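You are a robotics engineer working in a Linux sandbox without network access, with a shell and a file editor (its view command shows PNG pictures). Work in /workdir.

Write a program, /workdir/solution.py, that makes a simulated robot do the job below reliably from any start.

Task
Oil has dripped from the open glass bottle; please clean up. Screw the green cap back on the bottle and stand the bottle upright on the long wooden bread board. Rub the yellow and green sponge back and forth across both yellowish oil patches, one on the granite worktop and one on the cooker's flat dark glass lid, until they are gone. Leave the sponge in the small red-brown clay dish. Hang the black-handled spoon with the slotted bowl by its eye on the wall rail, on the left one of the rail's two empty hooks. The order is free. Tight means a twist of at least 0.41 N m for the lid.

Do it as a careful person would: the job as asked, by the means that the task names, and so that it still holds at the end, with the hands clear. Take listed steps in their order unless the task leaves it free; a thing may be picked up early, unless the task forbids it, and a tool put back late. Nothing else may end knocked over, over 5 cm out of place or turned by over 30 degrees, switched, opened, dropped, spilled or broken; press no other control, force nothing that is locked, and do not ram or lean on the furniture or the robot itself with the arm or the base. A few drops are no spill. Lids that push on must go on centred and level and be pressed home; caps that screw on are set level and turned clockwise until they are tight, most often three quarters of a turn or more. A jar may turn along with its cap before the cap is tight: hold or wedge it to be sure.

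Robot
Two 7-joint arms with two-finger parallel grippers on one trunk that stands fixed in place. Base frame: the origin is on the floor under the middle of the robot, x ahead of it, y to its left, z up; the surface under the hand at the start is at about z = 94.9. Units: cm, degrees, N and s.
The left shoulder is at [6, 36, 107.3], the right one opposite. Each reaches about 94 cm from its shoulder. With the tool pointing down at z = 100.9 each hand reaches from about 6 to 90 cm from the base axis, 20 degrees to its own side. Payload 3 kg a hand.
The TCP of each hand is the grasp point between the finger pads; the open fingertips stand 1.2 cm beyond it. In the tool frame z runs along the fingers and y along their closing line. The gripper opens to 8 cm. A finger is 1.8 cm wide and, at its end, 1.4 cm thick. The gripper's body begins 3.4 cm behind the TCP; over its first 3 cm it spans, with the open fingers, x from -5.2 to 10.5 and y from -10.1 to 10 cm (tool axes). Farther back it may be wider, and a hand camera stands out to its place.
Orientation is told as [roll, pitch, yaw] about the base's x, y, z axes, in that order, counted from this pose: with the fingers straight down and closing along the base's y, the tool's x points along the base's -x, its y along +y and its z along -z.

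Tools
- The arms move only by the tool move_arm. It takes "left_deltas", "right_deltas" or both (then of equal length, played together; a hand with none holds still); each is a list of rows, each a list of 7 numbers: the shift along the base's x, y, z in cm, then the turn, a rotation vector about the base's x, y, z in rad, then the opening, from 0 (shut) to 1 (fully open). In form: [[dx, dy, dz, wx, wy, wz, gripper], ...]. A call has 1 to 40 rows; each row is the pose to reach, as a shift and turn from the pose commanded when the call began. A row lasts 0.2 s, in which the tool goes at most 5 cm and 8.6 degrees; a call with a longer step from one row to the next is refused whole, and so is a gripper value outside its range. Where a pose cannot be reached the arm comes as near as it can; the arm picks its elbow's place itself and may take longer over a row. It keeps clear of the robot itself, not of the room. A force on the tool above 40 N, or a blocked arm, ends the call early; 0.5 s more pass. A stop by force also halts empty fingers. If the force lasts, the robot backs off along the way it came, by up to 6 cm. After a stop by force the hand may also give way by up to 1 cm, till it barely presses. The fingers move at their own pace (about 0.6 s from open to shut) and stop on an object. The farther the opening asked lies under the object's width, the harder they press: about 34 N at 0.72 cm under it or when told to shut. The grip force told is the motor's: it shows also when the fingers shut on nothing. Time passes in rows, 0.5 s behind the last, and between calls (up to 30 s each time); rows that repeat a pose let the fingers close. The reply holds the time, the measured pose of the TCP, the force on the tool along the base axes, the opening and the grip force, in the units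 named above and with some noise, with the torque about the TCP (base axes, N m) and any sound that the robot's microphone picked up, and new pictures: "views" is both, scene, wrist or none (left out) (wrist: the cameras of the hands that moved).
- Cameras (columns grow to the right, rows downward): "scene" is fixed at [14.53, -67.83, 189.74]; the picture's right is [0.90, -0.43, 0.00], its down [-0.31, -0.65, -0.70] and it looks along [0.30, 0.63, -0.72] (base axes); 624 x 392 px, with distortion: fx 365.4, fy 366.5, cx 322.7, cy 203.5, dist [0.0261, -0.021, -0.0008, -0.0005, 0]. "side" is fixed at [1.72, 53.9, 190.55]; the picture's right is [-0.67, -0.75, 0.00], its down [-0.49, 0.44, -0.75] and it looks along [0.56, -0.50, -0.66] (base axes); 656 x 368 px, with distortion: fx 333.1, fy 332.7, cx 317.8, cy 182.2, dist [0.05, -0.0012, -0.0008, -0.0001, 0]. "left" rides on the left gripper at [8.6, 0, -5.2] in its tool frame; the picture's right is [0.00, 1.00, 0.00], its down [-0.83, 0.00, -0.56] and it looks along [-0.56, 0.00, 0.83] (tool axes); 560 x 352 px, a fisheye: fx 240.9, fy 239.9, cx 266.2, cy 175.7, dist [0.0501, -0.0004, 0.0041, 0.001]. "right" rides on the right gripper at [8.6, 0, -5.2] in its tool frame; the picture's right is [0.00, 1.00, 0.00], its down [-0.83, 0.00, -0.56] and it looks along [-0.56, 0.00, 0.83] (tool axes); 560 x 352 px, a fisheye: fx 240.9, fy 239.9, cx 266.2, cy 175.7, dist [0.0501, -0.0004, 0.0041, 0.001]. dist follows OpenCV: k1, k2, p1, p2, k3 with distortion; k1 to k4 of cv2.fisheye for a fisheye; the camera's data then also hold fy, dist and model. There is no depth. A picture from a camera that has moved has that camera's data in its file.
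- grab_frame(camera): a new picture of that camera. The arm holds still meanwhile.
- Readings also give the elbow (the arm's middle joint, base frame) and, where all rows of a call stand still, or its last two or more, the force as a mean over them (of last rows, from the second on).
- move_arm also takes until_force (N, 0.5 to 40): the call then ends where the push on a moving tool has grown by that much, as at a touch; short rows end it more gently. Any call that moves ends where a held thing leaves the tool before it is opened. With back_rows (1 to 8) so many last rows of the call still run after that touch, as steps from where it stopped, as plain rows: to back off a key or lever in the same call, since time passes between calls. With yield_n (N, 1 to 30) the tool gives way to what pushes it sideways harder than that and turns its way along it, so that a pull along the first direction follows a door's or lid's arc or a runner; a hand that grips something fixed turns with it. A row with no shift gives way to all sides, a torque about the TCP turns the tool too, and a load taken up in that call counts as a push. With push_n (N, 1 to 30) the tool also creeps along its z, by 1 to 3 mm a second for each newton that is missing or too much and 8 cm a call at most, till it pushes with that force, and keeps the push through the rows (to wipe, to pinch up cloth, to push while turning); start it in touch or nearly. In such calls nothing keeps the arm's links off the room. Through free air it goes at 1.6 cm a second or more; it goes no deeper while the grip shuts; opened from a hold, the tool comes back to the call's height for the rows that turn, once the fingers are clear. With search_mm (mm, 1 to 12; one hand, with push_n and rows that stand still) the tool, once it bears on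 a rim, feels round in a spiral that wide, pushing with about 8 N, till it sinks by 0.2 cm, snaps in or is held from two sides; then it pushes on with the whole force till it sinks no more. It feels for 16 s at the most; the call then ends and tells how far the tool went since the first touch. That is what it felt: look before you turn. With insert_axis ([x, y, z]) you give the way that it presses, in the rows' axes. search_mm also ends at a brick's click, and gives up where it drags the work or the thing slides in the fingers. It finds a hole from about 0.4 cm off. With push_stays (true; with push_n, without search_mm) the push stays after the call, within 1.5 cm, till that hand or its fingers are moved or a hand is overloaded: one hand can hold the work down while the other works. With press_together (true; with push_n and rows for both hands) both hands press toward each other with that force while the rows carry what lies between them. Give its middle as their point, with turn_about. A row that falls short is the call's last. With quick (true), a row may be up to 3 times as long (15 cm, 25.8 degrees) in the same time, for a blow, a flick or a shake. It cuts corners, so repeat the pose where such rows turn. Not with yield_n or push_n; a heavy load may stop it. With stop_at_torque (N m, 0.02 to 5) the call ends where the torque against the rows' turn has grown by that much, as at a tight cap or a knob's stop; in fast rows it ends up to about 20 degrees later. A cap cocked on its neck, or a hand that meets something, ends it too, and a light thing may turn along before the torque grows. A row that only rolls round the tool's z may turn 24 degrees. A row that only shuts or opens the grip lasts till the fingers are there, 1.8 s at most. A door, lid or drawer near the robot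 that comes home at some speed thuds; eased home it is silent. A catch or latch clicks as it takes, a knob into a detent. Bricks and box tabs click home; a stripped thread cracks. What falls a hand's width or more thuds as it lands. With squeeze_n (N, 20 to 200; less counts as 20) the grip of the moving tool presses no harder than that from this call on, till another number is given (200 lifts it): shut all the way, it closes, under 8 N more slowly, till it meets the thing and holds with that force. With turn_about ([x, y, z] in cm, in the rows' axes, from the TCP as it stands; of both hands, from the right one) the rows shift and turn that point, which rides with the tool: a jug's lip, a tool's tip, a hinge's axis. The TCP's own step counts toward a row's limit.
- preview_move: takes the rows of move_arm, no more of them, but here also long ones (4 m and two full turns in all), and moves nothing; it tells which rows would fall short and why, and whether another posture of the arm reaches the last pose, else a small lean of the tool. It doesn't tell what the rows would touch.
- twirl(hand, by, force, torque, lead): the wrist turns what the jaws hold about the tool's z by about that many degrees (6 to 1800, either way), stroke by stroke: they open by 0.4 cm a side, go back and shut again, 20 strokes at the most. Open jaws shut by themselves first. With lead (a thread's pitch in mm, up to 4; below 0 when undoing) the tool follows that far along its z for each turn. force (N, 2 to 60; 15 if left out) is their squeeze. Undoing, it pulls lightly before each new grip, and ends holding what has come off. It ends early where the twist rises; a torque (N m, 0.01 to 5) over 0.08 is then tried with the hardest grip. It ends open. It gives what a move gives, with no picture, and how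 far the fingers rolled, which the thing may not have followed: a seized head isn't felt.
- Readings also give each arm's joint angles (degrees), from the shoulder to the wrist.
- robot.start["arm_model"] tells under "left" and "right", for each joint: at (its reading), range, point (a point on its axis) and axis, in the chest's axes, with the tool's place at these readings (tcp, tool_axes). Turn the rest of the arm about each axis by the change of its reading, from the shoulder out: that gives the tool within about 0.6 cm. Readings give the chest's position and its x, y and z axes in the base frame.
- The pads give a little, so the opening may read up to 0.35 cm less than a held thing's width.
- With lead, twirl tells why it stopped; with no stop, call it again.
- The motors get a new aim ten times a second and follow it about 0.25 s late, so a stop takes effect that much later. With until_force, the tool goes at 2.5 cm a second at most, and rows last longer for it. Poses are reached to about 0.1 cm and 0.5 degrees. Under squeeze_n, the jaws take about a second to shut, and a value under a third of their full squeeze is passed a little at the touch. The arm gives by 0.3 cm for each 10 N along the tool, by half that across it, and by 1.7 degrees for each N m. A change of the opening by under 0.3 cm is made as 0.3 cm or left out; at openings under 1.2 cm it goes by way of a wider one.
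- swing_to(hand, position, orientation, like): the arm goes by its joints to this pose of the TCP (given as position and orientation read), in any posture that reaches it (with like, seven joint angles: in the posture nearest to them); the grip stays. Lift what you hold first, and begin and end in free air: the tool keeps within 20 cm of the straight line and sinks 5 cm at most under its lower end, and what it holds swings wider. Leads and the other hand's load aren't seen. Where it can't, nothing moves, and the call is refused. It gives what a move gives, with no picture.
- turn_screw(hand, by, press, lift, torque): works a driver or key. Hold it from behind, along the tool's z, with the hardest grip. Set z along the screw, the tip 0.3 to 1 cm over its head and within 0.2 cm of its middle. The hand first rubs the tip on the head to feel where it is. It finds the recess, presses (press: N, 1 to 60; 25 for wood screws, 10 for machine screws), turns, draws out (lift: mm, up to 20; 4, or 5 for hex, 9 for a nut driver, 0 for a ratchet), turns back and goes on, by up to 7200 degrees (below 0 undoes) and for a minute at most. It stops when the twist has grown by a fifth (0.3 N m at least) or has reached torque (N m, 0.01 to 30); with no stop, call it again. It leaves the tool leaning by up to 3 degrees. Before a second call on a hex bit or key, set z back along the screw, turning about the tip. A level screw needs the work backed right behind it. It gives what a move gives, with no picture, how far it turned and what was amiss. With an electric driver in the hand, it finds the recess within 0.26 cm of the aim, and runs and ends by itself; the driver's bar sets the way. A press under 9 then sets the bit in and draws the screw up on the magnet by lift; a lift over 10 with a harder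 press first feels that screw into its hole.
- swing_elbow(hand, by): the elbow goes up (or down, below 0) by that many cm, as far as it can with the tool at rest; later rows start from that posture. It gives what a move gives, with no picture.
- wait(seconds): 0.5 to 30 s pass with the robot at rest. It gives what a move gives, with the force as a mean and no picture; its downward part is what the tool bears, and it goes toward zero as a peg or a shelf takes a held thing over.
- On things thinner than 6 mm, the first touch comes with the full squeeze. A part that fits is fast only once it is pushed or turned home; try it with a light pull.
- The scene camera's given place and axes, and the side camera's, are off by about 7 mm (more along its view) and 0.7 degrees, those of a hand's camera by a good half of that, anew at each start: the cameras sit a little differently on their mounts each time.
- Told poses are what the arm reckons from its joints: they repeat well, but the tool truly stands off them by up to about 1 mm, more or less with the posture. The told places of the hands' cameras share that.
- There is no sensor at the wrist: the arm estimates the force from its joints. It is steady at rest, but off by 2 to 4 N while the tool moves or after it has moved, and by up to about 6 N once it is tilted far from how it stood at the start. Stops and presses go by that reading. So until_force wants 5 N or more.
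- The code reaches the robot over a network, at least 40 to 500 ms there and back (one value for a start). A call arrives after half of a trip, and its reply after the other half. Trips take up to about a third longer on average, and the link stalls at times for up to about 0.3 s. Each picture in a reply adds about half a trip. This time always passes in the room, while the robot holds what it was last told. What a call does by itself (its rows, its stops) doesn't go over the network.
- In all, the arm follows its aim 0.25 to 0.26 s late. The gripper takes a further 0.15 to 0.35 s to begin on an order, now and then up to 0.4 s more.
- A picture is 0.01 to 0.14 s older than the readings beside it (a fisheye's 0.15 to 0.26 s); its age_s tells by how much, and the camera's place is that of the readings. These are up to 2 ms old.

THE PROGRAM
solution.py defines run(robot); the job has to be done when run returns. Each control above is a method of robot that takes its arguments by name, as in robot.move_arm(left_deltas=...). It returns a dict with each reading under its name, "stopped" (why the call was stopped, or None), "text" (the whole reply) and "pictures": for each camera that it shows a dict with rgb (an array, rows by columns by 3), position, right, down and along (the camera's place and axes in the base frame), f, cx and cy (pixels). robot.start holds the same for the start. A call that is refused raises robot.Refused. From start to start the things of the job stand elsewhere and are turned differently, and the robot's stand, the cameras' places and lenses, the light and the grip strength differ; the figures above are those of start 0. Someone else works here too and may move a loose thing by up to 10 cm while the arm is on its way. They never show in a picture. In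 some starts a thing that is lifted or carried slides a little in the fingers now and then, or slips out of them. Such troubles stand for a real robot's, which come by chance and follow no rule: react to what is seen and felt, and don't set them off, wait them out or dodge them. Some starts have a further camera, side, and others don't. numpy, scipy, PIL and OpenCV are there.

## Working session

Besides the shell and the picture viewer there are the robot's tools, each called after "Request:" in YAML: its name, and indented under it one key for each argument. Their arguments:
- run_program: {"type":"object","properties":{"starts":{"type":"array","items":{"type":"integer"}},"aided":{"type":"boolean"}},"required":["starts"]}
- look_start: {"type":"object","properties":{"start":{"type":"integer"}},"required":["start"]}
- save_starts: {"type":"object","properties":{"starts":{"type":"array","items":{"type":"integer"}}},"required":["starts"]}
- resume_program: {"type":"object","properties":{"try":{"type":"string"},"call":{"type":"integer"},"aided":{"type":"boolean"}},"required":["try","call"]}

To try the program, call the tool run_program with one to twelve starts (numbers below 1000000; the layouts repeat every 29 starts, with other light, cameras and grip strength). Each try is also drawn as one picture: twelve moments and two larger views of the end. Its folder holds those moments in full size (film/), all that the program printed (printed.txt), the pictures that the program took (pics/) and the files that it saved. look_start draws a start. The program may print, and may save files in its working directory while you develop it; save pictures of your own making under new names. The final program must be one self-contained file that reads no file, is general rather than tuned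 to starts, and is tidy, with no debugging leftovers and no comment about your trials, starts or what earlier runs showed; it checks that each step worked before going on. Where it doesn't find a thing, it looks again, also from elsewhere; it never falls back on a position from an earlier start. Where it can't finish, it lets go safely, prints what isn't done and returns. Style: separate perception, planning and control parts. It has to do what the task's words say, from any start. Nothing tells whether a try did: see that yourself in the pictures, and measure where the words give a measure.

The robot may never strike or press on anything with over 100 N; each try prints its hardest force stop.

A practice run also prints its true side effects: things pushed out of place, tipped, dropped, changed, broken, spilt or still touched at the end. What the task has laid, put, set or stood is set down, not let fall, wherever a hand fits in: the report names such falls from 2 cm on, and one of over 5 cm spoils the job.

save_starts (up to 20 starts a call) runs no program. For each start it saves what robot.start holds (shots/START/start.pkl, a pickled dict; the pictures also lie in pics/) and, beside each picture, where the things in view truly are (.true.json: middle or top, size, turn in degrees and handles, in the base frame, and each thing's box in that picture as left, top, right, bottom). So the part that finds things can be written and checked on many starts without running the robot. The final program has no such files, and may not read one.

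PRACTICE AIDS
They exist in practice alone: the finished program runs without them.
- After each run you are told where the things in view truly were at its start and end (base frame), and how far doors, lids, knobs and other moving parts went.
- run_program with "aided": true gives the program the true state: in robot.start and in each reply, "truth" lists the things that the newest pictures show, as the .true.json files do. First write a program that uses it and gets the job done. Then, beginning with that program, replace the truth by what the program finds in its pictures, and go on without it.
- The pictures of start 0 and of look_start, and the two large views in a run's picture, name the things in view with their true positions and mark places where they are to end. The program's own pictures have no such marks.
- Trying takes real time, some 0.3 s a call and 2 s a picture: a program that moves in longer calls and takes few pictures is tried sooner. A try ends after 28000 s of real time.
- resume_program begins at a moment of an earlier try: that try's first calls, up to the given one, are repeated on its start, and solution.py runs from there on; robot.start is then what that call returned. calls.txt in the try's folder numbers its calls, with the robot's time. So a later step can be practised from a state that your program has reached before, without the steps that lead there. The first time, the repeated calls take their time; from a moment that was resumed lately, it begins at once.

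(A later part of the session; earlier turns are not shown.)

```bash
cd /workdir && ls && wc -l src/*.py && cat src/a_head.py src/b_view.py && cat dev/wrap.py build.sh lg.sh
```

```text
__pycache__
build.sh
dev
dv.py
fake.py
lg.sh
mont.py
mounts.pkl
pics
runs
shots
solution.py
src
start0
summ.py
t1.py
t10.py
t11.py
t12.py
t13.py
t14.py
t15.py
t16.py
t2.py
t3.py
t4.py
t5.py
t6.py
t7.py
t8.py
t9.py
v
  179 src/a_head.py
  127 src/b_view.py
  307 src/c_find.py
   53 src/d_rail.py
   50 src/e_held.py
  285 src/f_plan.py
  104 src/g_rig.py
  417 src/h_job.py
 1522 total
"""Clean up the oil: cap the bottle on the board, wipe both patches, stow the sponge, hang the spoon.

Lengths are in cm, angles in degrees, forces in N; places are in the robot's base frame.
"""
import itertools
from contextlib import contextmanager, suppress
from dataclasses import dataclass

import cv2
import numpy as np
from scipy import ndimage, optimize, signal
from scipy.spatial.transform import Rotation

HANDS = ("left", "right")
SIDE = {"left": 1, "right": -1}
OTHER = {"left": "right", "right": "left"}
EX, EY, EZ = np.eye(3)
DOWN = np.diag([-1.0, 1.0, -1.0])
FULL_OPENING = 8.0
FINGERTIP = 1.2

# The sizes of the things of the job.
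WORKTOP = 94.9
BOTTLE_HEIGHT, BOTTLE_RADIUS, COLLAR_HEIGHT = 24.8, 3.3, 23.0
CAP_HEIGHT, CAP_RADIUS = 1.6, 1.65
BOARD_SIZE = (46.0, 20.0, 1.6)
SPONGE_SIZE = (9.0, 6.0, 3.2)
DISH_RADIUS, DISH_HEIGHT = 6.2, 3.9
HANDLE_SIZE = (12.0, 1.6, 0.5)
HANDLE_LEVEL = WORKTOP + 0.8
EYE_RADIUS, EYE_WIRE, BOWL_RADIUS = 1.01, 0.46, 3.5
HANDLE_TO_EYE, HANDLE_TO_BOWL = 7.55, 21.0  # from the handle's middle
RAIL_RADIUS, WALL_DISTANCE = 0.6, 85.0
HOOK_TIP, HOOK_CROOK = np.array([-1.95, 0.0, -4.45]), np.array([-0.15, 0.0, -5.45])  # from the front of the rail
BOARD_TOP, DISH_FLOOR = WORKTOP + BOARD_SIZE[2], WORKTOP + 0.7


class Trouble(Exception):
    """A step did not go as planned."""


# ======================================================================================
# Geometry
# ======================================================================================

def unit(v):
    v = np.asarray(v, float)
    return v / np.linalg.norm(v, axis=-1, keepdims=True)


def distance(a, b):
    return np.linalg.norm(np.asarray(a, float) - b, axis=-1)


def at_height(xy, z):
    xy = np.asarray(xy, float)[..., :2]
    return np.concatenate([xy, np.full(xy.shape[:-1] + (1,), z)], axis=-1)


def heading(degrees):
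    return np.array([np.cos(np.radians(degrees)), np.sin(np.radians(degrees)), 0.0])


def bearing(v):
    return np.degrees(np.arctan2(v[1], v[0]))


def wrap(degrees, period=360.0):
    return (degrees + period / 2) % period - period / 2


def turn(axis, degrees):
    return cv2.Rodrigues(np.asarray(axis, float) * np.radians(degrees))[0]


def rotation_between(start, end):
    return Rotation.from_matrix(end @ start.T).as_rotvec()


def pointing_down(yaw=0.0, pitch=0.0):
    """Tool axes with the fingers down; a positive pitch tips them towards the camera's side."""
    return turn(EZ, yaw) @ turn(EY, pitch) @ DOWN


def pointing_level(yaw):
    """Tool axes with the fingers level and the camera on top."""
    ahead = heading(yaw)
    return np.column_stack([EZ, np.cross(ahead, EZ), ahead])


def circle(radius, count=48):
    angles = np.arange(count) * 2 * np.pi / count
    return radius * np.column_stack([np.cos(angles), np.sin(angles), np.zeros(count)])


def cylinder(foot, radius, height, axes=np.eye(3)):
    rim = circle(radius, 32)
    return np.vstack([rim, rim + height * EZ]) @ axes.T + foot


def box(centre, size, axes):
    return np.array(list(itertools.product((-0.5, 0.5), repeat=3))) * size @ axes.T + centre


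@dataclass
class Thing:
    """Where something lies: its middle and the direction of its length."""
    centre: np.ndarray
    yaw: float = 0.0


@dataclass
class Pose:
    """Where a tool is: its TCP, and its x, y and z axes as columns."""
    position: np.ndarray
    axes: np.ndarray

    def shifted(self, by):
        return Pose(self.position + by, self.axes)

    def raised(self, by):
        return self.shifted(by * EZ)

    def at_height(self, z):
        return Pose(at_height(self.position, z), self.axes)

    def drawn_back(self, by):
        return self.shifted(-by * self.axes[:, 2])

    def place(self, local):
        return self.position + np.asarray(local, float) @ self.axes.T

    def towards(self, other, share):
        rotation = Rotation.from_rotvec(share * rotation_between(self.axes, other.axes)).as_matrix()
        return Pose(self.position + share * (other.position - self.position), rotation @ self.axes)


class Sheet:
    """A raster of points on a plane: rows run along `first`, columns along `second`."""

    def __init__(self, origin, first, second, first_span, second_span, step):
        self.origin, self.first, self.second = (np.asarray(v, float) for v in (origin, first, second))
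        self.low = np.array([first_span[0], second_span[0]], float)
        self.step = step
        self.shape = tuple(int(round((b - a) / step)) + 1 for a, b in (first_span, second_span))
        self.points = self.place(np.moveaxis(np.indices(self.shape), 0, -1))

    @classmethod
    def level(cls, z, x_span, y_span, step):
        return cls([0, 0, z], EX, EY, x_span, y_span, step)

    @classmethod
    def around(cls, xy, z, reach, step):
        return cls(at_height(xy, z), EX, EY, (-reach, reach), (-reach, reach), step)

    def place(self, index):
        along = self.low + np.asarray(index, float) * self.step
        return self.origin + along[..., :1] * self.first + along[..., 1:] * self.second

    def blur(self, image, width):
        return cv2.GaussianBlur(np.asarray(image, np.float32), (0, 0), width / self.step)

    def annulus(self, inner, outer):
        span = np.arange(-int(outer / self.step) - 1, int(outer / self.step) + 2)
        radius = np.hypot(*np.meshgrid(span, span))
        cover = np.minimum(outer / self.step - radius, radius - inner / self.step if inner else 1.0)
        return np.clip(cover + 0.5, 0, 1).astype(np.float32)

    def ring_mean(self, image, inner, outer):
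        kernel = self.annulus(inner, outer)
        return cv2.filter2D(np.asarray(image, np.float32), -1, kernel / kernel.sum(), borderType=cv2.BORDER_CONSTANT)

    def blobs(self, mask, thinnest):
        """The points of each connected part of a mask, without slivers, the largest part first."""
        kernel = (self.annulus(0, thinnest / 2) > 0.5).astype(np.uint8)
        labels, count = ndimage.label(cv2.morphologyEx(mask.astype(np.uint8), cv2.MORPH_OPEN, kernel))
        return sorted((self.points[labels == n + 1] for n in range(count)), key=len, reverse=True)


# ======================================================================================
# Perception: the hand cameras
# ======================================================================================

class View:
    """One fisheye picture of a hand camera."""

    def __init__(self, hand, picture, mount=np.zeros(6), balance=np.ones(3)):
        self.hand = hand
        self.rgb = np.asarray(picture["rgb"] * balance, np.float32)
        self.focal = np.array([picture["f"], picture.get("fy", picture["f"])])
        self.middle = np.array([picture["cx"], picture["cy"]])
        self.distortion = np.append(np.asarray(picture["dist"], float)[3::-1], 1.0)
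        self.told_position = np.asarray(picture["position"], float)
        axes = np.column_stack([picture["right"], picture["down"], picture["along"]])
        self.told_axes = Rotation.from_matrix(axes).as_matrix()
        self.set_mount(mount)

    def set_mount(self, mount):
        """Correct the told pose by a shift and a turn (degrees) in the camera's own axes."""
        self.position = self.told_position + self.told_axes @ mount[:3]
        self.axes = self.told_axes @ turn(mount[3:], 1.0)

    def pixel(self, points):
        local = (np.asarray(points, float) - self.position) @ self.axes
        off_axis = np.hypot(local[..., 0], local[..., 1]) + 1e-9
        angle = np.arctan2(off_axis, local[..., 2])
        bent = angle * np.polyval(self.distortion, angle ** 2)
        return local[..., :2] * (bent / off_axis)[..., None] * self.focal + self.middle

    def local_ray(self, pixels):
        flat = (np.asarray(pixels, float) - self.middle) / self.focal
        bent = np.linalg.norm(flat, axis=-1, keepdims=True) + 1e-9
        angle = bent
        for _ in range(10):
            angle = bent / np.polyval(self.distortion, angle ** 2)
        return np.concatenate([flat * np.sin(angle) / bent, np.cos(angle)], axis=-1)

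    def ray(self, pixels):
        return self.local_ray(pixels) @ self.axes.T

    def on_level(self, rays, z):
        return self.position + rays * ((z - self.position[2]) / rays[..., 2:])

    def sample(self, points, image=None):
        """The picture's values where a two-dimensional array of points shows in it."""
        where = self.pixel(points).astype(np.float32)
        image = self.rgb if image is None else np.asarray(image, np.float32)
        return cv2.remap(image, where[..., 0], where[..., 1], cv2.INTER_LINEAR)

    def frames(self, points):
        """Whether points fall inside the picture."""
        where = self.pixel(points)
        inside = ((where > 1) & (where < np.array(self.rgb.shape[1::-1]) - 2)).all(axis=-1)
        return inside & (np.linalg.norm((where - self.middle) / self.focal, axis=-1) < 1.13)

    def sees(self, points):
        """Whether points fall in the part of the picture that open fingers leave free."""
        across, down = np.moveaxis((self.pixel(points) - self.middle) / self.focal, -1, 0)
        return self.frames(points) & ((down < 0.22) | ((np.abs(across) < 0.3) & (down < 0.55)))


def peak(score):
    """The highest point of a score map, to a fraction of a cell, and its height."""
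    top = np.unravel_index(np.argmax(score), score.shape)
    place = np.array(top, float)
    for axis, index in enumerate(top):
        line = score[top[:axis] + (slice(None),) + top[axis + 1:]]
        if 0 < index < len(line) - 1:
            before, here, after = line[index - 1:index + 2]
            place[axis] += 0.5 * (after - before) / max(2 * here - before - after, 1e-9)
    return place, float(score[top])


def match_speckles(views, search):
    """For each pair of views, the camera rays under which both see the same bits of granite."""
    sheet = Sheet.level(WORKTOP, (20, 84), (-36, 52), 0.125)
    half, reach = 16, int(search / sheet.step)
    grain, usable = [], []
    for view in views:
        grey = np.log(view.sample(sheet.points).mean(axis=-1) + 20)
        grain.append(sheet.blur(grey, 0.12) - sheet.blur(grey, 0.6))
        steep = unit(view.position - sheet.points)[..., 2] > 0.6
        usable.append(ndimage.minimum_filter(view.sees(sheet.points) & steep, 2 * half))
    edge = half + reach
    cells = list(itertools.product(*(range(edge, size - edge, 2 * half) for size in sheet.shape)))
    matches = []
    for a, b in itertools.combinations(range(len(views)), 2):
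        found = []
        for i, j in cells:
            if usable[a][i, j] and usable[b][i, j]:
                score = cv2.matchTemplate(grain[b][i - edge:i + edge, j - edge:j + edge],
                                          grain[a][i - half:i + half, j - half:j + half], cv2.TM_CCOEFF_NORMED)
                place, height = peak(score)
                if height > 0.7 and (score > 0.7 * height).sum() < 25 and np.abs(place - reach).max() < reach - 1:
                    found.append([(i, j), place - reach + (i, j)])
        if len(found) >= 5:
            points = sheet.place(found)
            matches.append([(views[k], unit(points[:, n] - views[k].position) @ views[k].axes)
                            for n, k in enumerate((a, b))])
    return matches


def calibrate_mounts(views):
    """How each hand's camera truly sits: the mounts with which all views agree on the granite."""
    def misfit(values):
        for view in views:
            view.set_mount(values.reshape(2, 6)[HANDS.index(view.hand)])
        gaps = [(a.on_level(rays_a @ a.axes.T, WORKTOP) - b.on_level(rays_b @ b.axes.T, WORKTOP))[:, :2].ravel()
                for (a, rays_a), (b, rays_b) in matches]
        return np.concatenate(gaps + [0.1 * values])

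    values = np.zeros(12)
    for search in (3.0, 1.0):
        matches = match_speckles(views, search)
        values = optimize.least_squares(misfit, values, loss="soft_l1", f_scale=0.05).x
        misfit(values)
    return dict(zip(HANDS, values.reshape(2, 6)))


def calibrate_balance(views):
    """The gains of red, green and blue with which the granite looks grey in these views."""
    points = Sheet.level(WORKTOP, (32, 58), (-20, 30), 0.5).points
    colours = np.vstack([view.sample(points)[view.sees(points)] for view in views]) + 1
    return np.median(colours[:, 1:2] / colours, axis=0)




# ---- development logging ----
import traceback as _tb, time as _time
np.set_printoptions(precision=2, suppress=True, linewidth=250)
def _log(*a):
    with open('log.txt', 'a') as f: print(*a, file=f)
class _Proxy:
    def __init__(s, r): s.r = r; s.start = r.start; s.Refused = r.Refused; s.n = 0; s.T = {}; s.truth(r.start)
    def truth(s, r):
        for t in r.get('truth') or []:
            if 'rail' in t['name']: continue
            c = np.array(list(t.get('centre', t.get('top'))) + [t.get('tilt', 0) / 10, t.get('yaw', 0) / 30])
            if t['name'] not in s.T or np.abs(c - s.T[t['name']]).max() > 0.15:
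                s.T[t['name']] = c; _log('      T', t['name'].split()[-1], c[:3], 'tilt', t.get('tilt'), 'yaw', t.get('yaw'))
    def __getattr__(s, name):
        def f(**k):
            w = '/'.join(x.name for x in _tb.extract_stack() if x.name in dir(Job) + dir(Rig) and x.name not in ('do', 'attempt', 'play', 'call'))
            s.n += 1
            try: r = getattr(s.r, name)(**k)
            except Exception as e: _log(s.n, w, 'REFUSED', e); raise
            hs = [h for h in HANDS if h + '_deltas' in k or k.get('hand') == h]
            for h in hs:
                _log(s.n, 't%.1f' % r['time'], w, h[0].upper(), r[h + '_position'], r[h + '_orientation'], 'F', r[h + '_force'], 'M', r[h + '_ft_torque'], 'w', r[h + '_grip_width'], r[h + '_grasp_force'], 'q', np.round(r[h + '_joint angles']).astype(int), r['stopped'] or '', r.get('fingers rolled', ''))
            if 'search_mm' in k: _log('   >>', ' | '.join(l for l in r['text'].split('\n') if not l.startswith(('left_', 'right_', 'chest', 'time'))))
            s.truth(r)
            return r
        return f
def _spy(name):
    g = globals()[name]
    def f(*a, **k):
        globals()['DBG'] = None; t = _time.process_time(); r = g(*a, **k); o = r
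        if name == 'find_patch' and r is not None: o = (r.mean(0), np.ptp(r, axis=0))
        if isinstance(r, Thing): o = (r.centre, round(float(r.yaw), 1))
        d = globals()['DBG']
        if d is not None and name == 'find_patch': d = d[1]
        _log('    =', name, str(o).replace('array', ''), '' if d is None else str(d).replace('array', '').replace('np.float64', ''), '%.1fs' % (_time.process_time() - t)); return r
    globals()[name] = f
for _n in [n for n in list(globals()) if n.startswith(('find_', 'calibrate_', 'plan_')) and n != 'plan_grasp'] + ['oil_left', 'spoon_hangs', 'cap_in_hand', 'eye_in_hand']: _spy(_n)
_run = run
_print = print
def print(*a, **k):
    _print(*a, **k)
    if 'file' not in k: _log('!!', *a)
def run(robot):
    try: _run(_Proxy(robot))
    except Exception: _log(_tb.format_exc()); raise
#!/bin/bash
cd /workdir; cat src/*.py > solution.py; [ "$1" = final ] || cat dev/wrap.py >> solution.py; python3 -m py_compile solution.py && wc -l solution.py
# lg.sh run from to [width]
awk -v a=$2 -v b=$3 '/^[0-9]/{n=$1} n>=a&&n<=b' runs/$1*/log.txt | sed -E 's/, /,/g; s/ M \[[^]]*\]//; s/ q \[[^]]*\]//; s/stopped in row ([0-9]+) \([a-z]+ hand\): the force on the tool changed.*/TOUCH\1/; s/; the commanded pose.*//; s/  +/ /g; s/(cap_bottle|wipe_patches|stow_sponge|hang_spoon|look_round|stand_bottle_on_board)\///g' | cut -c1-${4:-200}
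```

```bash
cd /workdir && cat src/c_find.py src/d_rail.py src/e_held.py
```

```text
# ======================================================================================
# Perception: colours and outlines
# ======================================================================================

def greenness(rgb):
    return np.log((rgb[..., 1] + 8) / (rgb[..., 0] + 8))


def yellowness(rgb):
    return np.log((rgb[..., 1] + 8) / (rgb[..., 2] + 8))


def above(values, threshold, softness):
    return np.clip((values - threshold) / softness, -1, 1)


def cap_colour(rgb):
    """Like the other colour tests: 1 where the colour is the thing's, -1 where it is not."""
    green = greenness(rgb)
    return np.minimum.reduce([above(green, 0.13, 0.06), -above(green, 0.58, 0.06), above(yellowness(rgb), 0.45, 0.15)])


def scourer_colour(rgb):
    return above(greenness(rgb), 0.45, 0.1)


def dish_colour(rgb):
    return -above(greenness(rgb), -0.45, 0.1)


def board_colour(rgb):
    green = greenness(rgb)
    return np.minimum.reduce([above(green, -0.48, 0.05), -above(green, -0.11, 0.05),
                              above(yellowness(rgb), 0.4, 0.1), above(rgb[..., 1], 45, 8)])


def darkness(image, inside, outside):
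    """Like a colour test, for a dark thing whose level and whose surroundings' level are known."""
    contrast = max(outside - inside, 10.0)
    return -above(image, inside + 0.4 * contrast, 0.2 * contrast)


def mosaic(views, sheet):
    """What a plane looks like, by the median of the views, and where any of them sees it."""
    colours = np.array([view.sample(sheet.points) for view in views])
    seen = np.array([view.sees(sheet.points) for view in views])
    colours[~seen] = np.inf
    colours.sort(axis=0)
    count = seen.sum(axis=0)[None, ..., None]
    middle = sum(np.take_along_axis(colours, index, 0)[0] for index in (np.maximum(count - 1, 0) // 2, count // 2)) / 2
    return np.where(count[0] > 0, middle, 110).astype(np.float32), seen.any(axis=0)


def work_area(z, step=0.25):
    return Sheet.level(z, (18, 92), (-75, 68), step)


def rectangle(points):
    """The smallest rectangle round level points: the thing, its length and its width."""
    centre, (a, b), angle = cv2.minAreaRect(np.ascontiguousarray(points[:, :2], np.float32))
    return Thing(at_height(centre, points[0, 2]), wrap(angle if a >= b else angle + 90, 180)), max(a, b), min(a, b)


def outline(view, corners):
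    """The outline in a view, in pixels, of the convex body that has these corners."""
    rays = unit(corners - view.position)
    axis = unit(rays.mean(axis=0))
    across = unit(np.cross(axis, view.axes[:, 1]))
    flat = rays @ np.column_stack([across, np.cross(axis, across)]) / (rays @ axis)[:, None]
    hull = rays[cv2.convexHull(flat.astype(np.float32), returnPoints=False).ravel()]
    shares = np.linspace(0, 1, 320 // len(corners), endpoint=False)[:, None]
    between = hull[:, None] * (1 - shares) + np.roll(hull, -1, axis=0)[:, None] * shares
    return view.pixel(view.position + between.reshape(-1, 3))


def fit_outline(view, evidence, body, guess, steps):
    """The values for which body(values) covers the most evidence, and the mean evidence that it covers."""
    row_sums = np.cumsum(np.pad(evidence.astype(float), 1), axis=1)

    def cover(values):
        edge = outline(view, body(values))
        following = np.roll(edge, -1, axis=0)
        column, row = ((edge + following) / 2).T
        rise = following[:, 1] - edge[:, 1]
        area = column @ rise
        total = ndimage.map_coordinates(row_sums, [row + 1, column + 0.5], order=1, mode="nearest") @ rise
        return total * np.sign(area), abs(area)

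    values = np.asarray(guess, float)
    for scale in (1.0, -0.3):
        simplex = np.vstack([values, values + scale * np.diag(steps)])
        options = {"initial_simplex": simplex, "xatol": 0.01, "fatol": 0.5, "maxfev": 250}
        values = optimize.minimize(lambda v: -cover(v)[0], values, method="Nelder-Mead", options=options).x
    total, area = cover(values)
    return values, total / max(area, 1.0)


def nearest_view(views, corners):
    """The closest view that shows all these points."""
    showing = [view for view in views if view.sees(corners).all()]
    return min(showing, key=lambda view: distance(view.position, corners.mean(axis=0)), default=None)


def fit_thing(view, thing, body, evidence, step=0.4):
    """The thing, shifted and turned to where its body covers the evidence, and the mean evidence there."""
    def moved(values):
        return Thing(thing.centre + at_height(values, 0), thing.yaw + values[2])

    values, quality = fit_outline(view, evidence, lambda v: body(moved(v)), np.zeros(3), (step, step, 3.0))
    return moved(values), quality


def settle(views, rough, body, colour):
    """Make a rough find exact in the closest view; None if its outline isn't there."""
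    view = nearest_view(views, body(rough))
    if view is None:
        return None
    thing, quality = fit_thing(view, rough, body, colour(view))
    return thing if quality > 0.4 and distance(thing.centre, rough.centre) < 2.5 else None


# ======================================================================================
# Perception: the things of the job
# ======================================================================================

def collar_score(view, sheet):
    green = np.clip(view.sample(sheet.points, greenness(view.rgb)), 0.0, 0.3) * view.frames(sheet.points)
    beside = np.maximum(sheet.ring_mean(green, 0.4, 1.05), sheet.ring_mean(green, 1.95, 2.5))
    return sheet.ring_mean(green, 1.3, 1.7) - beside


def find_bottle(views, foot_level=WORKTOP, near=None):
    """The foot of the open bottle, by the green collar under its mouth."""
    z = foot_level + COLLAR_HEIGHT
    sheet = work_area(z, 0.2) if near is None else Sheet.around(near, z, 5, 0.1)
    seen = np.array([view.sees(sheet.points) for view in views])
    scores = np.array([collar_score(view, sheet) for view in views]) * seen
    place, score = peak(scores.sum(axis=0) / np.maximum(seen.sum(axis=0), min(len(views), 3)))
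    showing = [view for view in views if view.sees(sheet.place(place))]
    if score < 0.04 or not showing:
        return None
    sheet = Sheet.around(sheet.place(place), z, 3.2, 0.05)
    place, _ = peak(sum(collar_score(view, sheet) for view in showing))
    return Thing(at_height(sheet.place(place), foot_level))


def find_cap(views):
    for level in (WORKTOP, BOARD_TOP):
        sheet = work_area(level + CAP_HEIGHT / 2)
        colours, _ = mosaic(views, sheet)
        for points in sheet.blobs(cap_colour(colours) > 0, 1.5):
            cap, length, _ = rectangle(points)
            around = np.abs(distance(sheet.points, cap.centre) - 2.8) < 0.4
            on_board = (board_colour(colours[around]) > 0).mean() > 0.55
            if 2.3 < length < 5.5 and on_board == (level == BOARD_TOP):
                cap = settle(views, cap, lambda c: cylinder(at_height(c.centre, level), CAP_RADIUS, CAP_HEIGHT),
                             lambda view: cap_colour(view.rgb))
                if cap:
                    return cap
    return None


def find_sponge(views, level=WORKTOP):
    """The sponge, by the green scourer on top of it."""
    scourer = (*SPONGE_SIZE[:2], 0.7)
    sheet = work_area(level + SPONGE_SIZE[2] - scourer[2] / 2)
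    for points in sheet.blobs(scourer_colour(mosaic(views, sheet)[0]) > 0, 2.0):
        sponge, length, width = rectangle(points)
        if 7 < length < 12 and 4.5 < width < 8.5:
            sponge = settle(views, sponge, lambda s: box(s.centre, scourer, turn(EZ, s.yaw)),
                            lambda view: scourer_colour(view.rgb))
            if sponge:
                return Thing(at_height(sponge.centre, level + SPONGE_SIZE[2] / 2), sponge.yaw)
    return None


def dish_corners(dish):
    foot = circle(DISH_RADIUS - 0.9, 32) - (DISH_HEIGHT - 0.3) * EZ
    return dish.centre + np.vstack([circle(DISH_RADIUS, 32), foot])


def find_dish(views):
    sheet = work_area(WORKTOP + DISH_HEIGHT - 0.3)
    colours, _ = mosaic(views, sheet)
    for points in sheet.blobs(ndimage.binary_fill_holes((dish_colour(colours) > 0) & (colours[..., 0] > 30)), 7.0):
        dish, length, width = rectangle(points)
        if width > 8 and length < 18:
            dish = settle(views, dish, dish_corners, lambda view: dish_colour(view.rgb))
            if dish:
                return dish
    return None


def board_corners(board):
    return box(at_height(board.centre, BOARD_TOP - BOARD_SIZE[2] / 2), BOARD_SIZE, turn(EZ, board.yaw))


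def find_board(views):
    sheet = work_area(BOARD_TOP - 0.3)
    wood = ndimage.binary_fill_holes(sheet.blur(board_colour(mosaic(views, sheet)[0]), 0.4) > 0)
    for points in sheet.blobs(wood, 8.0):
        board, length, width = rectangle(points)
        if abs(length - BOARD_SIZE[0]) < 4 and abs(width - BOARD_SIZE[1]) < 3:
            return board
    return None


def find_past_load(view, name, known):
    """The dish or the board, near where it was, in a view that the hand's load partly covers."""
    body, colour = {"dish": (dish_corners, dish_colour), "board": (board_corners, board_colour)}[name]
    evidence = colour(view.rgb)
    covered = slice(int(view.middle[1] + view.focal[1] * (-0.2 if name == "dish" else 0.22)), None)
    evidence[covered] = np.maximum(evidence[covered], 0)
    thing, quality = fit_thing(view, known, body, evidence, step=2.0)
    return thing if quality > 0.15 else None


def handle_corners(spoon):
    return box(spoon.centre, HANDLE_SIZE, turn(EZ, spoon.yaw))


def handle_darkness(view, middle_line, across):
    """Evidence for the black handle, scaled by its own level and the level beside it."""
    image = view.rgb.max(axis=-1)
    inside = np.median(view.sample(middle_line[None], image))
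    outside = np.percentile(view.sample(np.array([middle_line + k * across for k in (-2.2, -1.6, 1.6, 2.2)]), image), 60)
    return darkness(image, inside, outside) if inside < 0.6 * outside else -np.ones_like(image)


def speckle_along(view, start, direction):
    """How much the brightness changes along the strip where the spoon's smooth steel shaft would lie."""
    strip = Sheet(start, direction, np.cross(EZ, direction), (7.0, 15.0), (-0.2, 0.2), 0.1)
    if not view.frames(strip.points).all():
        return None
    level = np.log(view.sample(strip.points).mean(axis=(1, 2)) + 8)
    return np.median(np.abs(level[4:] - level[:-4]))


def find_spoon(views, known=None):
    """The middle of the spoon's handle, and the direction from there to its bowl."""
    sheet = work_area(HANDLE_LEVEL, 0.2)
    colours, _ = mosaic(views, sheet)
    level = sheet.blur(colours.max(axis=-1), 0.15)
    bridged = cv2.morphologyEx(sheet.blur(level, 0.3), cv2.MORPH_CLOSE, (sheet.annulus(0, 2.0) > 0.5).astype(np.uint8))
    for points in sheet.blobs((level < 0.47 * bridged) & (bridged > 35), 0.8):
        spoon, length, width = rectangle(points)
        if not (10 < length < 15.5 and width < 3.0):
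            continue
        along, across = heading(spoon.yaw), heading(spoon.yaw + 90)
        line = spoon.centre + np.linspace(-4, 4, 40)[:, None] * along
        spoon = settle(views, spoon, handle_corners, lambda view: handle_darkness(view, line, across))
        if spoon is None:
            continue
        if known and abs(wrap(spoon.yaw - known.yaw, 180)) < 45:
            return Thing(spoon.centre, known.yaw + wrap(spoon.yaw - known.yaw, 180))
        ends = [[speckle_along(view, spoon.centre, way * along) for way in (1, -1)] for view in views]
        ends = [pair for pair in ends if None not in pair]
        if ends:
            ahead, behind = np.median(ends, axis=0)
            return Thing(spoon.centre, wrap(spoon.yaw + (0 if ahead < behind else 180)))
    return None


def oil_contrast(views, sheet, on_lid):
    """How much like oil a surface looks, where a patch stands out by about 1, and where that surface is."""
    colours, seen = mosaic(views, sheet)
    colours = sheet.blur(colours, 0.2 if on_lid else 0.45)
    if on_lid:
        oily = (colours[..., 1] - 0.3 * colours[..., 0] - 0.45 * colours[..., 2]) / 8
        surface = (colours[..., 1] < 80) & (greenness(colours) < 0.05)
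    else:
        oily = (yellowness(colours) + 3 * np.minimum(greenness(colours), 0)) / 0.2
        surface = (np.abs(greenness(colours)) < 0.1) & (np.abs(oily - 0.5) < 1.5) & (colours[..., 1] > 45)
    return oily, ndimage.minimum_filter(surface & seen, int(1.6 / sheet.step))


def find_patch(views, on_lid):
    """The points of the oil patch on the granite or on the cooker's lid."""
    sheet = work_area(WORKTOP)
    oily, surface = oil_contrast(views, sheet, on_lid)
    labels, _ = ndimage.label(ndimage.minimum_filter(surface, int(4.0 / sheet.step)))
    largest = labels == 1 + np.argmax(np.bincount(labels.ravel(), minlength=2)[1:])
    share = sheet.ring_mean(surface, 6.0, 9.0)
    background = sheet.ring_mean(oily * surface, 6.0, 9.0) / np.maximum(share, 0.01)
    core = cv2.erode(sheet.blur(oily, 0.4), (sheet.annulus(0, 2.0) > 0.5).astype(np.uint8))
    place, strength = peak((core - background) * largest * np.clip(2.5 * share - 0.75, 0, 1))
    global DBG; DBG=((core - background) * largest * np.clip(2.5 * share - 0.75, 0, 1),strength,oily)
    if strength < 0.3:
        return None
    cell, middle = tuple(np.round(place).astype(int)), sheet.place(place)
    threshold = (sheet.ring_mean(oily, 0, 2.0)[cell] + background[cell]) / 2
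    parts = sheet.blobs((oily > threshold) & surface & (distance(sheet.points, middle) < 8), 1.2)
    return min(parts, key=lambda points: distance(points, middle).min(), default=None)


def oil_left(views, patch, on_lid):
    """How strongly the oiliest spot of a wiped patch still stands out in all these views."""
    sheet = Sheet.around(patch.mean(axis=0), WORKTOP, 9, 0.25)
    apart = distance(sheet.points[..., None, :], patch[::3]).min(axis=-1)
    contrasts = []
    for view in views:
        oily, surface = oil_contrast([view], sheet, on_lid)
        beside = surface & (apart > 1.5) & (apart < 4.0)
        contrasts.append((oily - np.median(oily[beside])) * surface if beside.any() else oily)
    return sheet.blur(np.min(contrasts, axis=0), 0.4)[apart < 1.0].max()


def rail_plane(view):
    """A point in the plane through the camera and the wall rail, a long dark bar along y."""
    sheet = Sheet([WALL_DISTANCE, 0, 0], EZ, EY, (130, 155), (-18, 22), 0.1)
    level = np.median(np.log(view.sample(sheet.points).mean(axis=-1) + 15), axis=1)
    level = ndimage.uniform_filter1d(level, int(2 * RAIL_RADIUS / sheet.step) | 1)
    apart = int(3 * RAIL_RADIUS / sheet.step)
    contrast = np.minimum(np.roll(level, apart), np.roll(level, -apart)) - level
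    row = np.argmax(contrast[apart:-apart]) + apart
    if contrast[row] < 0.4:
        return None
    (offset,), _ = peak(-level[row - 4:row + 5])
    return sheet.place([row - 4 + offset, 0])


def rail_profile(view, point, x, ys):
    """Along the rail, were it this far ahead: its height, and how brightly the hooks' loops stand out on it."""
    z = view.position[2] + (point[2] - view.position[2]) * (x - view.position[0]) / (point[0] - view.position[0])
    strip = np.stack(np.broadcast_arrays(x, ys, z + np.array([[-0.2], [0.0], [0.2]])), axis=-1)
    level = np.log(view.sample(strip).mean(axis=(0, 2)) + 15)
    bar = ndimage.grey_opening(level, int(1.4 / (ys[1] - ys[0])))
    dark = bar < np.median(bar[np.abs(ys) < 18]) + 0.75
    return z, (level - bar) * ndimage.binary_opening(dark, np.ones(len(ys) // 4))


def handle_edges(view, crook):
    """How strongly long upright edges, as of a hanging utensil, show under a hook."""
    strip = Sheet(crook, -EZ, EY, (3.0, 13.0), (-1.3, 1.3), 0.1)
    level = np.log(view.sample(strip.points).mean(axis=-1) + 15)
    across, along = np.diff(level, axis=1), np.diff(level, axis=0)[:, 8:-8]
    return np.abs(np.median(across, axis=0)).mean() / (np.abs(along).mean() + 0.005)


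def find_hook(views):
    """The front of the rail at the left one of its two empty hooks."""
    planes = [(view, point) for view in views if (point := rail_plane(view)) is not None]
    if len({view.hand for view, _ in planes}) < 2:
        return None
    xs, ys = WALL_DISTANCE + np.arange(-15, 15, 0.25), np.arange(-45, 45, 0.05)

    def loops_at(x):
        heights, loops = zip(*(rail_profile(view, point, x, ys) for view, point in planes))
        return np.mean(heights), ndimage.gaussian_filter1d(np.mean(loops, axis=0), 3)

    (index,), _ = peak(np.array([(loops_at(x)[1] ** 2).sum() for x in xs]))
    x = np.interp(index, np.arange(len(xs)), xs)
    z, loops = loops_at(x)
    found, _ = signal.find_peaks(loops, height=0.25 * loops.max(), distance=60)
    hooks = [np.array([x, ys[k], z]) for k in found]
    edges = np.array([np.median([handle_edges(view, hook + HOOK_CROOK) for view, _ in planes]) for hook in hooks])
    global DBG; DBG=(ys[found],loops[found],edges,[rail_profile(view, point, x, ys)[0] for view, point in planes],np.sort(loops[signal.find_peaks(loops,distance=60)[0]])[::-1][8:10])
    return hooks[np.argsort(edges)[:2].max()] if len(hooks) > 2 else None


def spoon_hangs(view, hook):
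    """Whether the black handle shows straight under the hook."""
    strip = Sheet(hook + HOOK_CROOK, -EZ, EY, (3.5, 12.5), (-3.0, 3.0), 0.1)
    level = np.percentile(view.sample(strip.points).max(axis=-1), 75, axis=0)
    return level[15:-15].min() < 0.55 * np.percentile(level, 80)


def find_capped_bottle(views, known):
    """The foot of the bottle near where it was, by the cap on top of it."""
    return settle(views, known, lambda b: cylinder(b.centre + (COLLAR_HEIGHT - 0.2) * EZ, CAP_RADIUS, CAP_HEIGHT + 0.8),
                  lambda view: cap_colour(view.rgb))


# ======================================================================================
# Perception: things in the hand
# ======================================================================================

def cap_in_hand(view, tool, depth):
    """The middle of the held cap's lower rim in the tool's frame, if that lies `depth` beyond the TCP."""
    values, quality = fit_outline(view, cap_colour(view.rgb),
                                  lambda v: cylinder(tool.place([*v, depth]), CAP_RADIUS, -CAP_HEIGHT, tool.axes),
                                  np.zeros(2), (0.2, 0.1))
    return np.array([*values, depth]) if quality > 0.4 else None


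def eye_pattern(scale, step):
    """A filter for the edge directions on the eight-sided eye, as against those just inside and outside it."""
    span = np.arange(-int(2.2 / step), int(2.2 / step) + 1) * step / scale
    offset = span[:, None] + 1j * span
    normal = np.exp(1j * (np.floor(np.angle(offset) / (np.pi / 4)) + 0.5) * np.pi / 4)
    off_wire = np.abs((offset / normal).real - EYE_RADIUS) - EYE_WIRE / 2
    wire, beside = off_wire < 0, (off_wire >= 0) & (off_wire < 0.15)
    return (wire / wire.sum() - 0.7 * beside / beside.sum()) / normal ** 2


def eye_in_hand(view, tool, depth):
    """The middle of the held spoon's eye in the tool's frame, sought about `depth` beyond the TCP."""
    sheet = Sheet(tool.place([0, 0, depth]), tool.axes[:, 0], tool.axes[:, 1], (2.5, 9.3), (-2.2, 2.2), 0.025)
    level = sheet.blur(np.log(view.sample(sheet.points).mean(axis=-1) + 15), 0.02)
    along, across = np.gradient(level)
    slope = (along + 1j * across) * ndimage.minimum_filter(view.frames(sheet.points), 7)
    directions = slope ** 2 / (np.abs(slope) ** 2 + 0.02 ** 2)
    scales = np.arange(0.76, 1.35, 0.02)
    matches = [peak(signal.fftconvolve(directions, eye_pattern(scale, sheet.step), "same").real) for scale in scales]
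    (place, score), scale = max(zip(matches, scales), key=lambda match: match[0][1])
    eye = view.position + (sheet.place(place) - view.position) / scale
    global DBG; DBG=(score,scale)
    return (eye - tool.position) @ tool.axes if score > 0.27 else None
```

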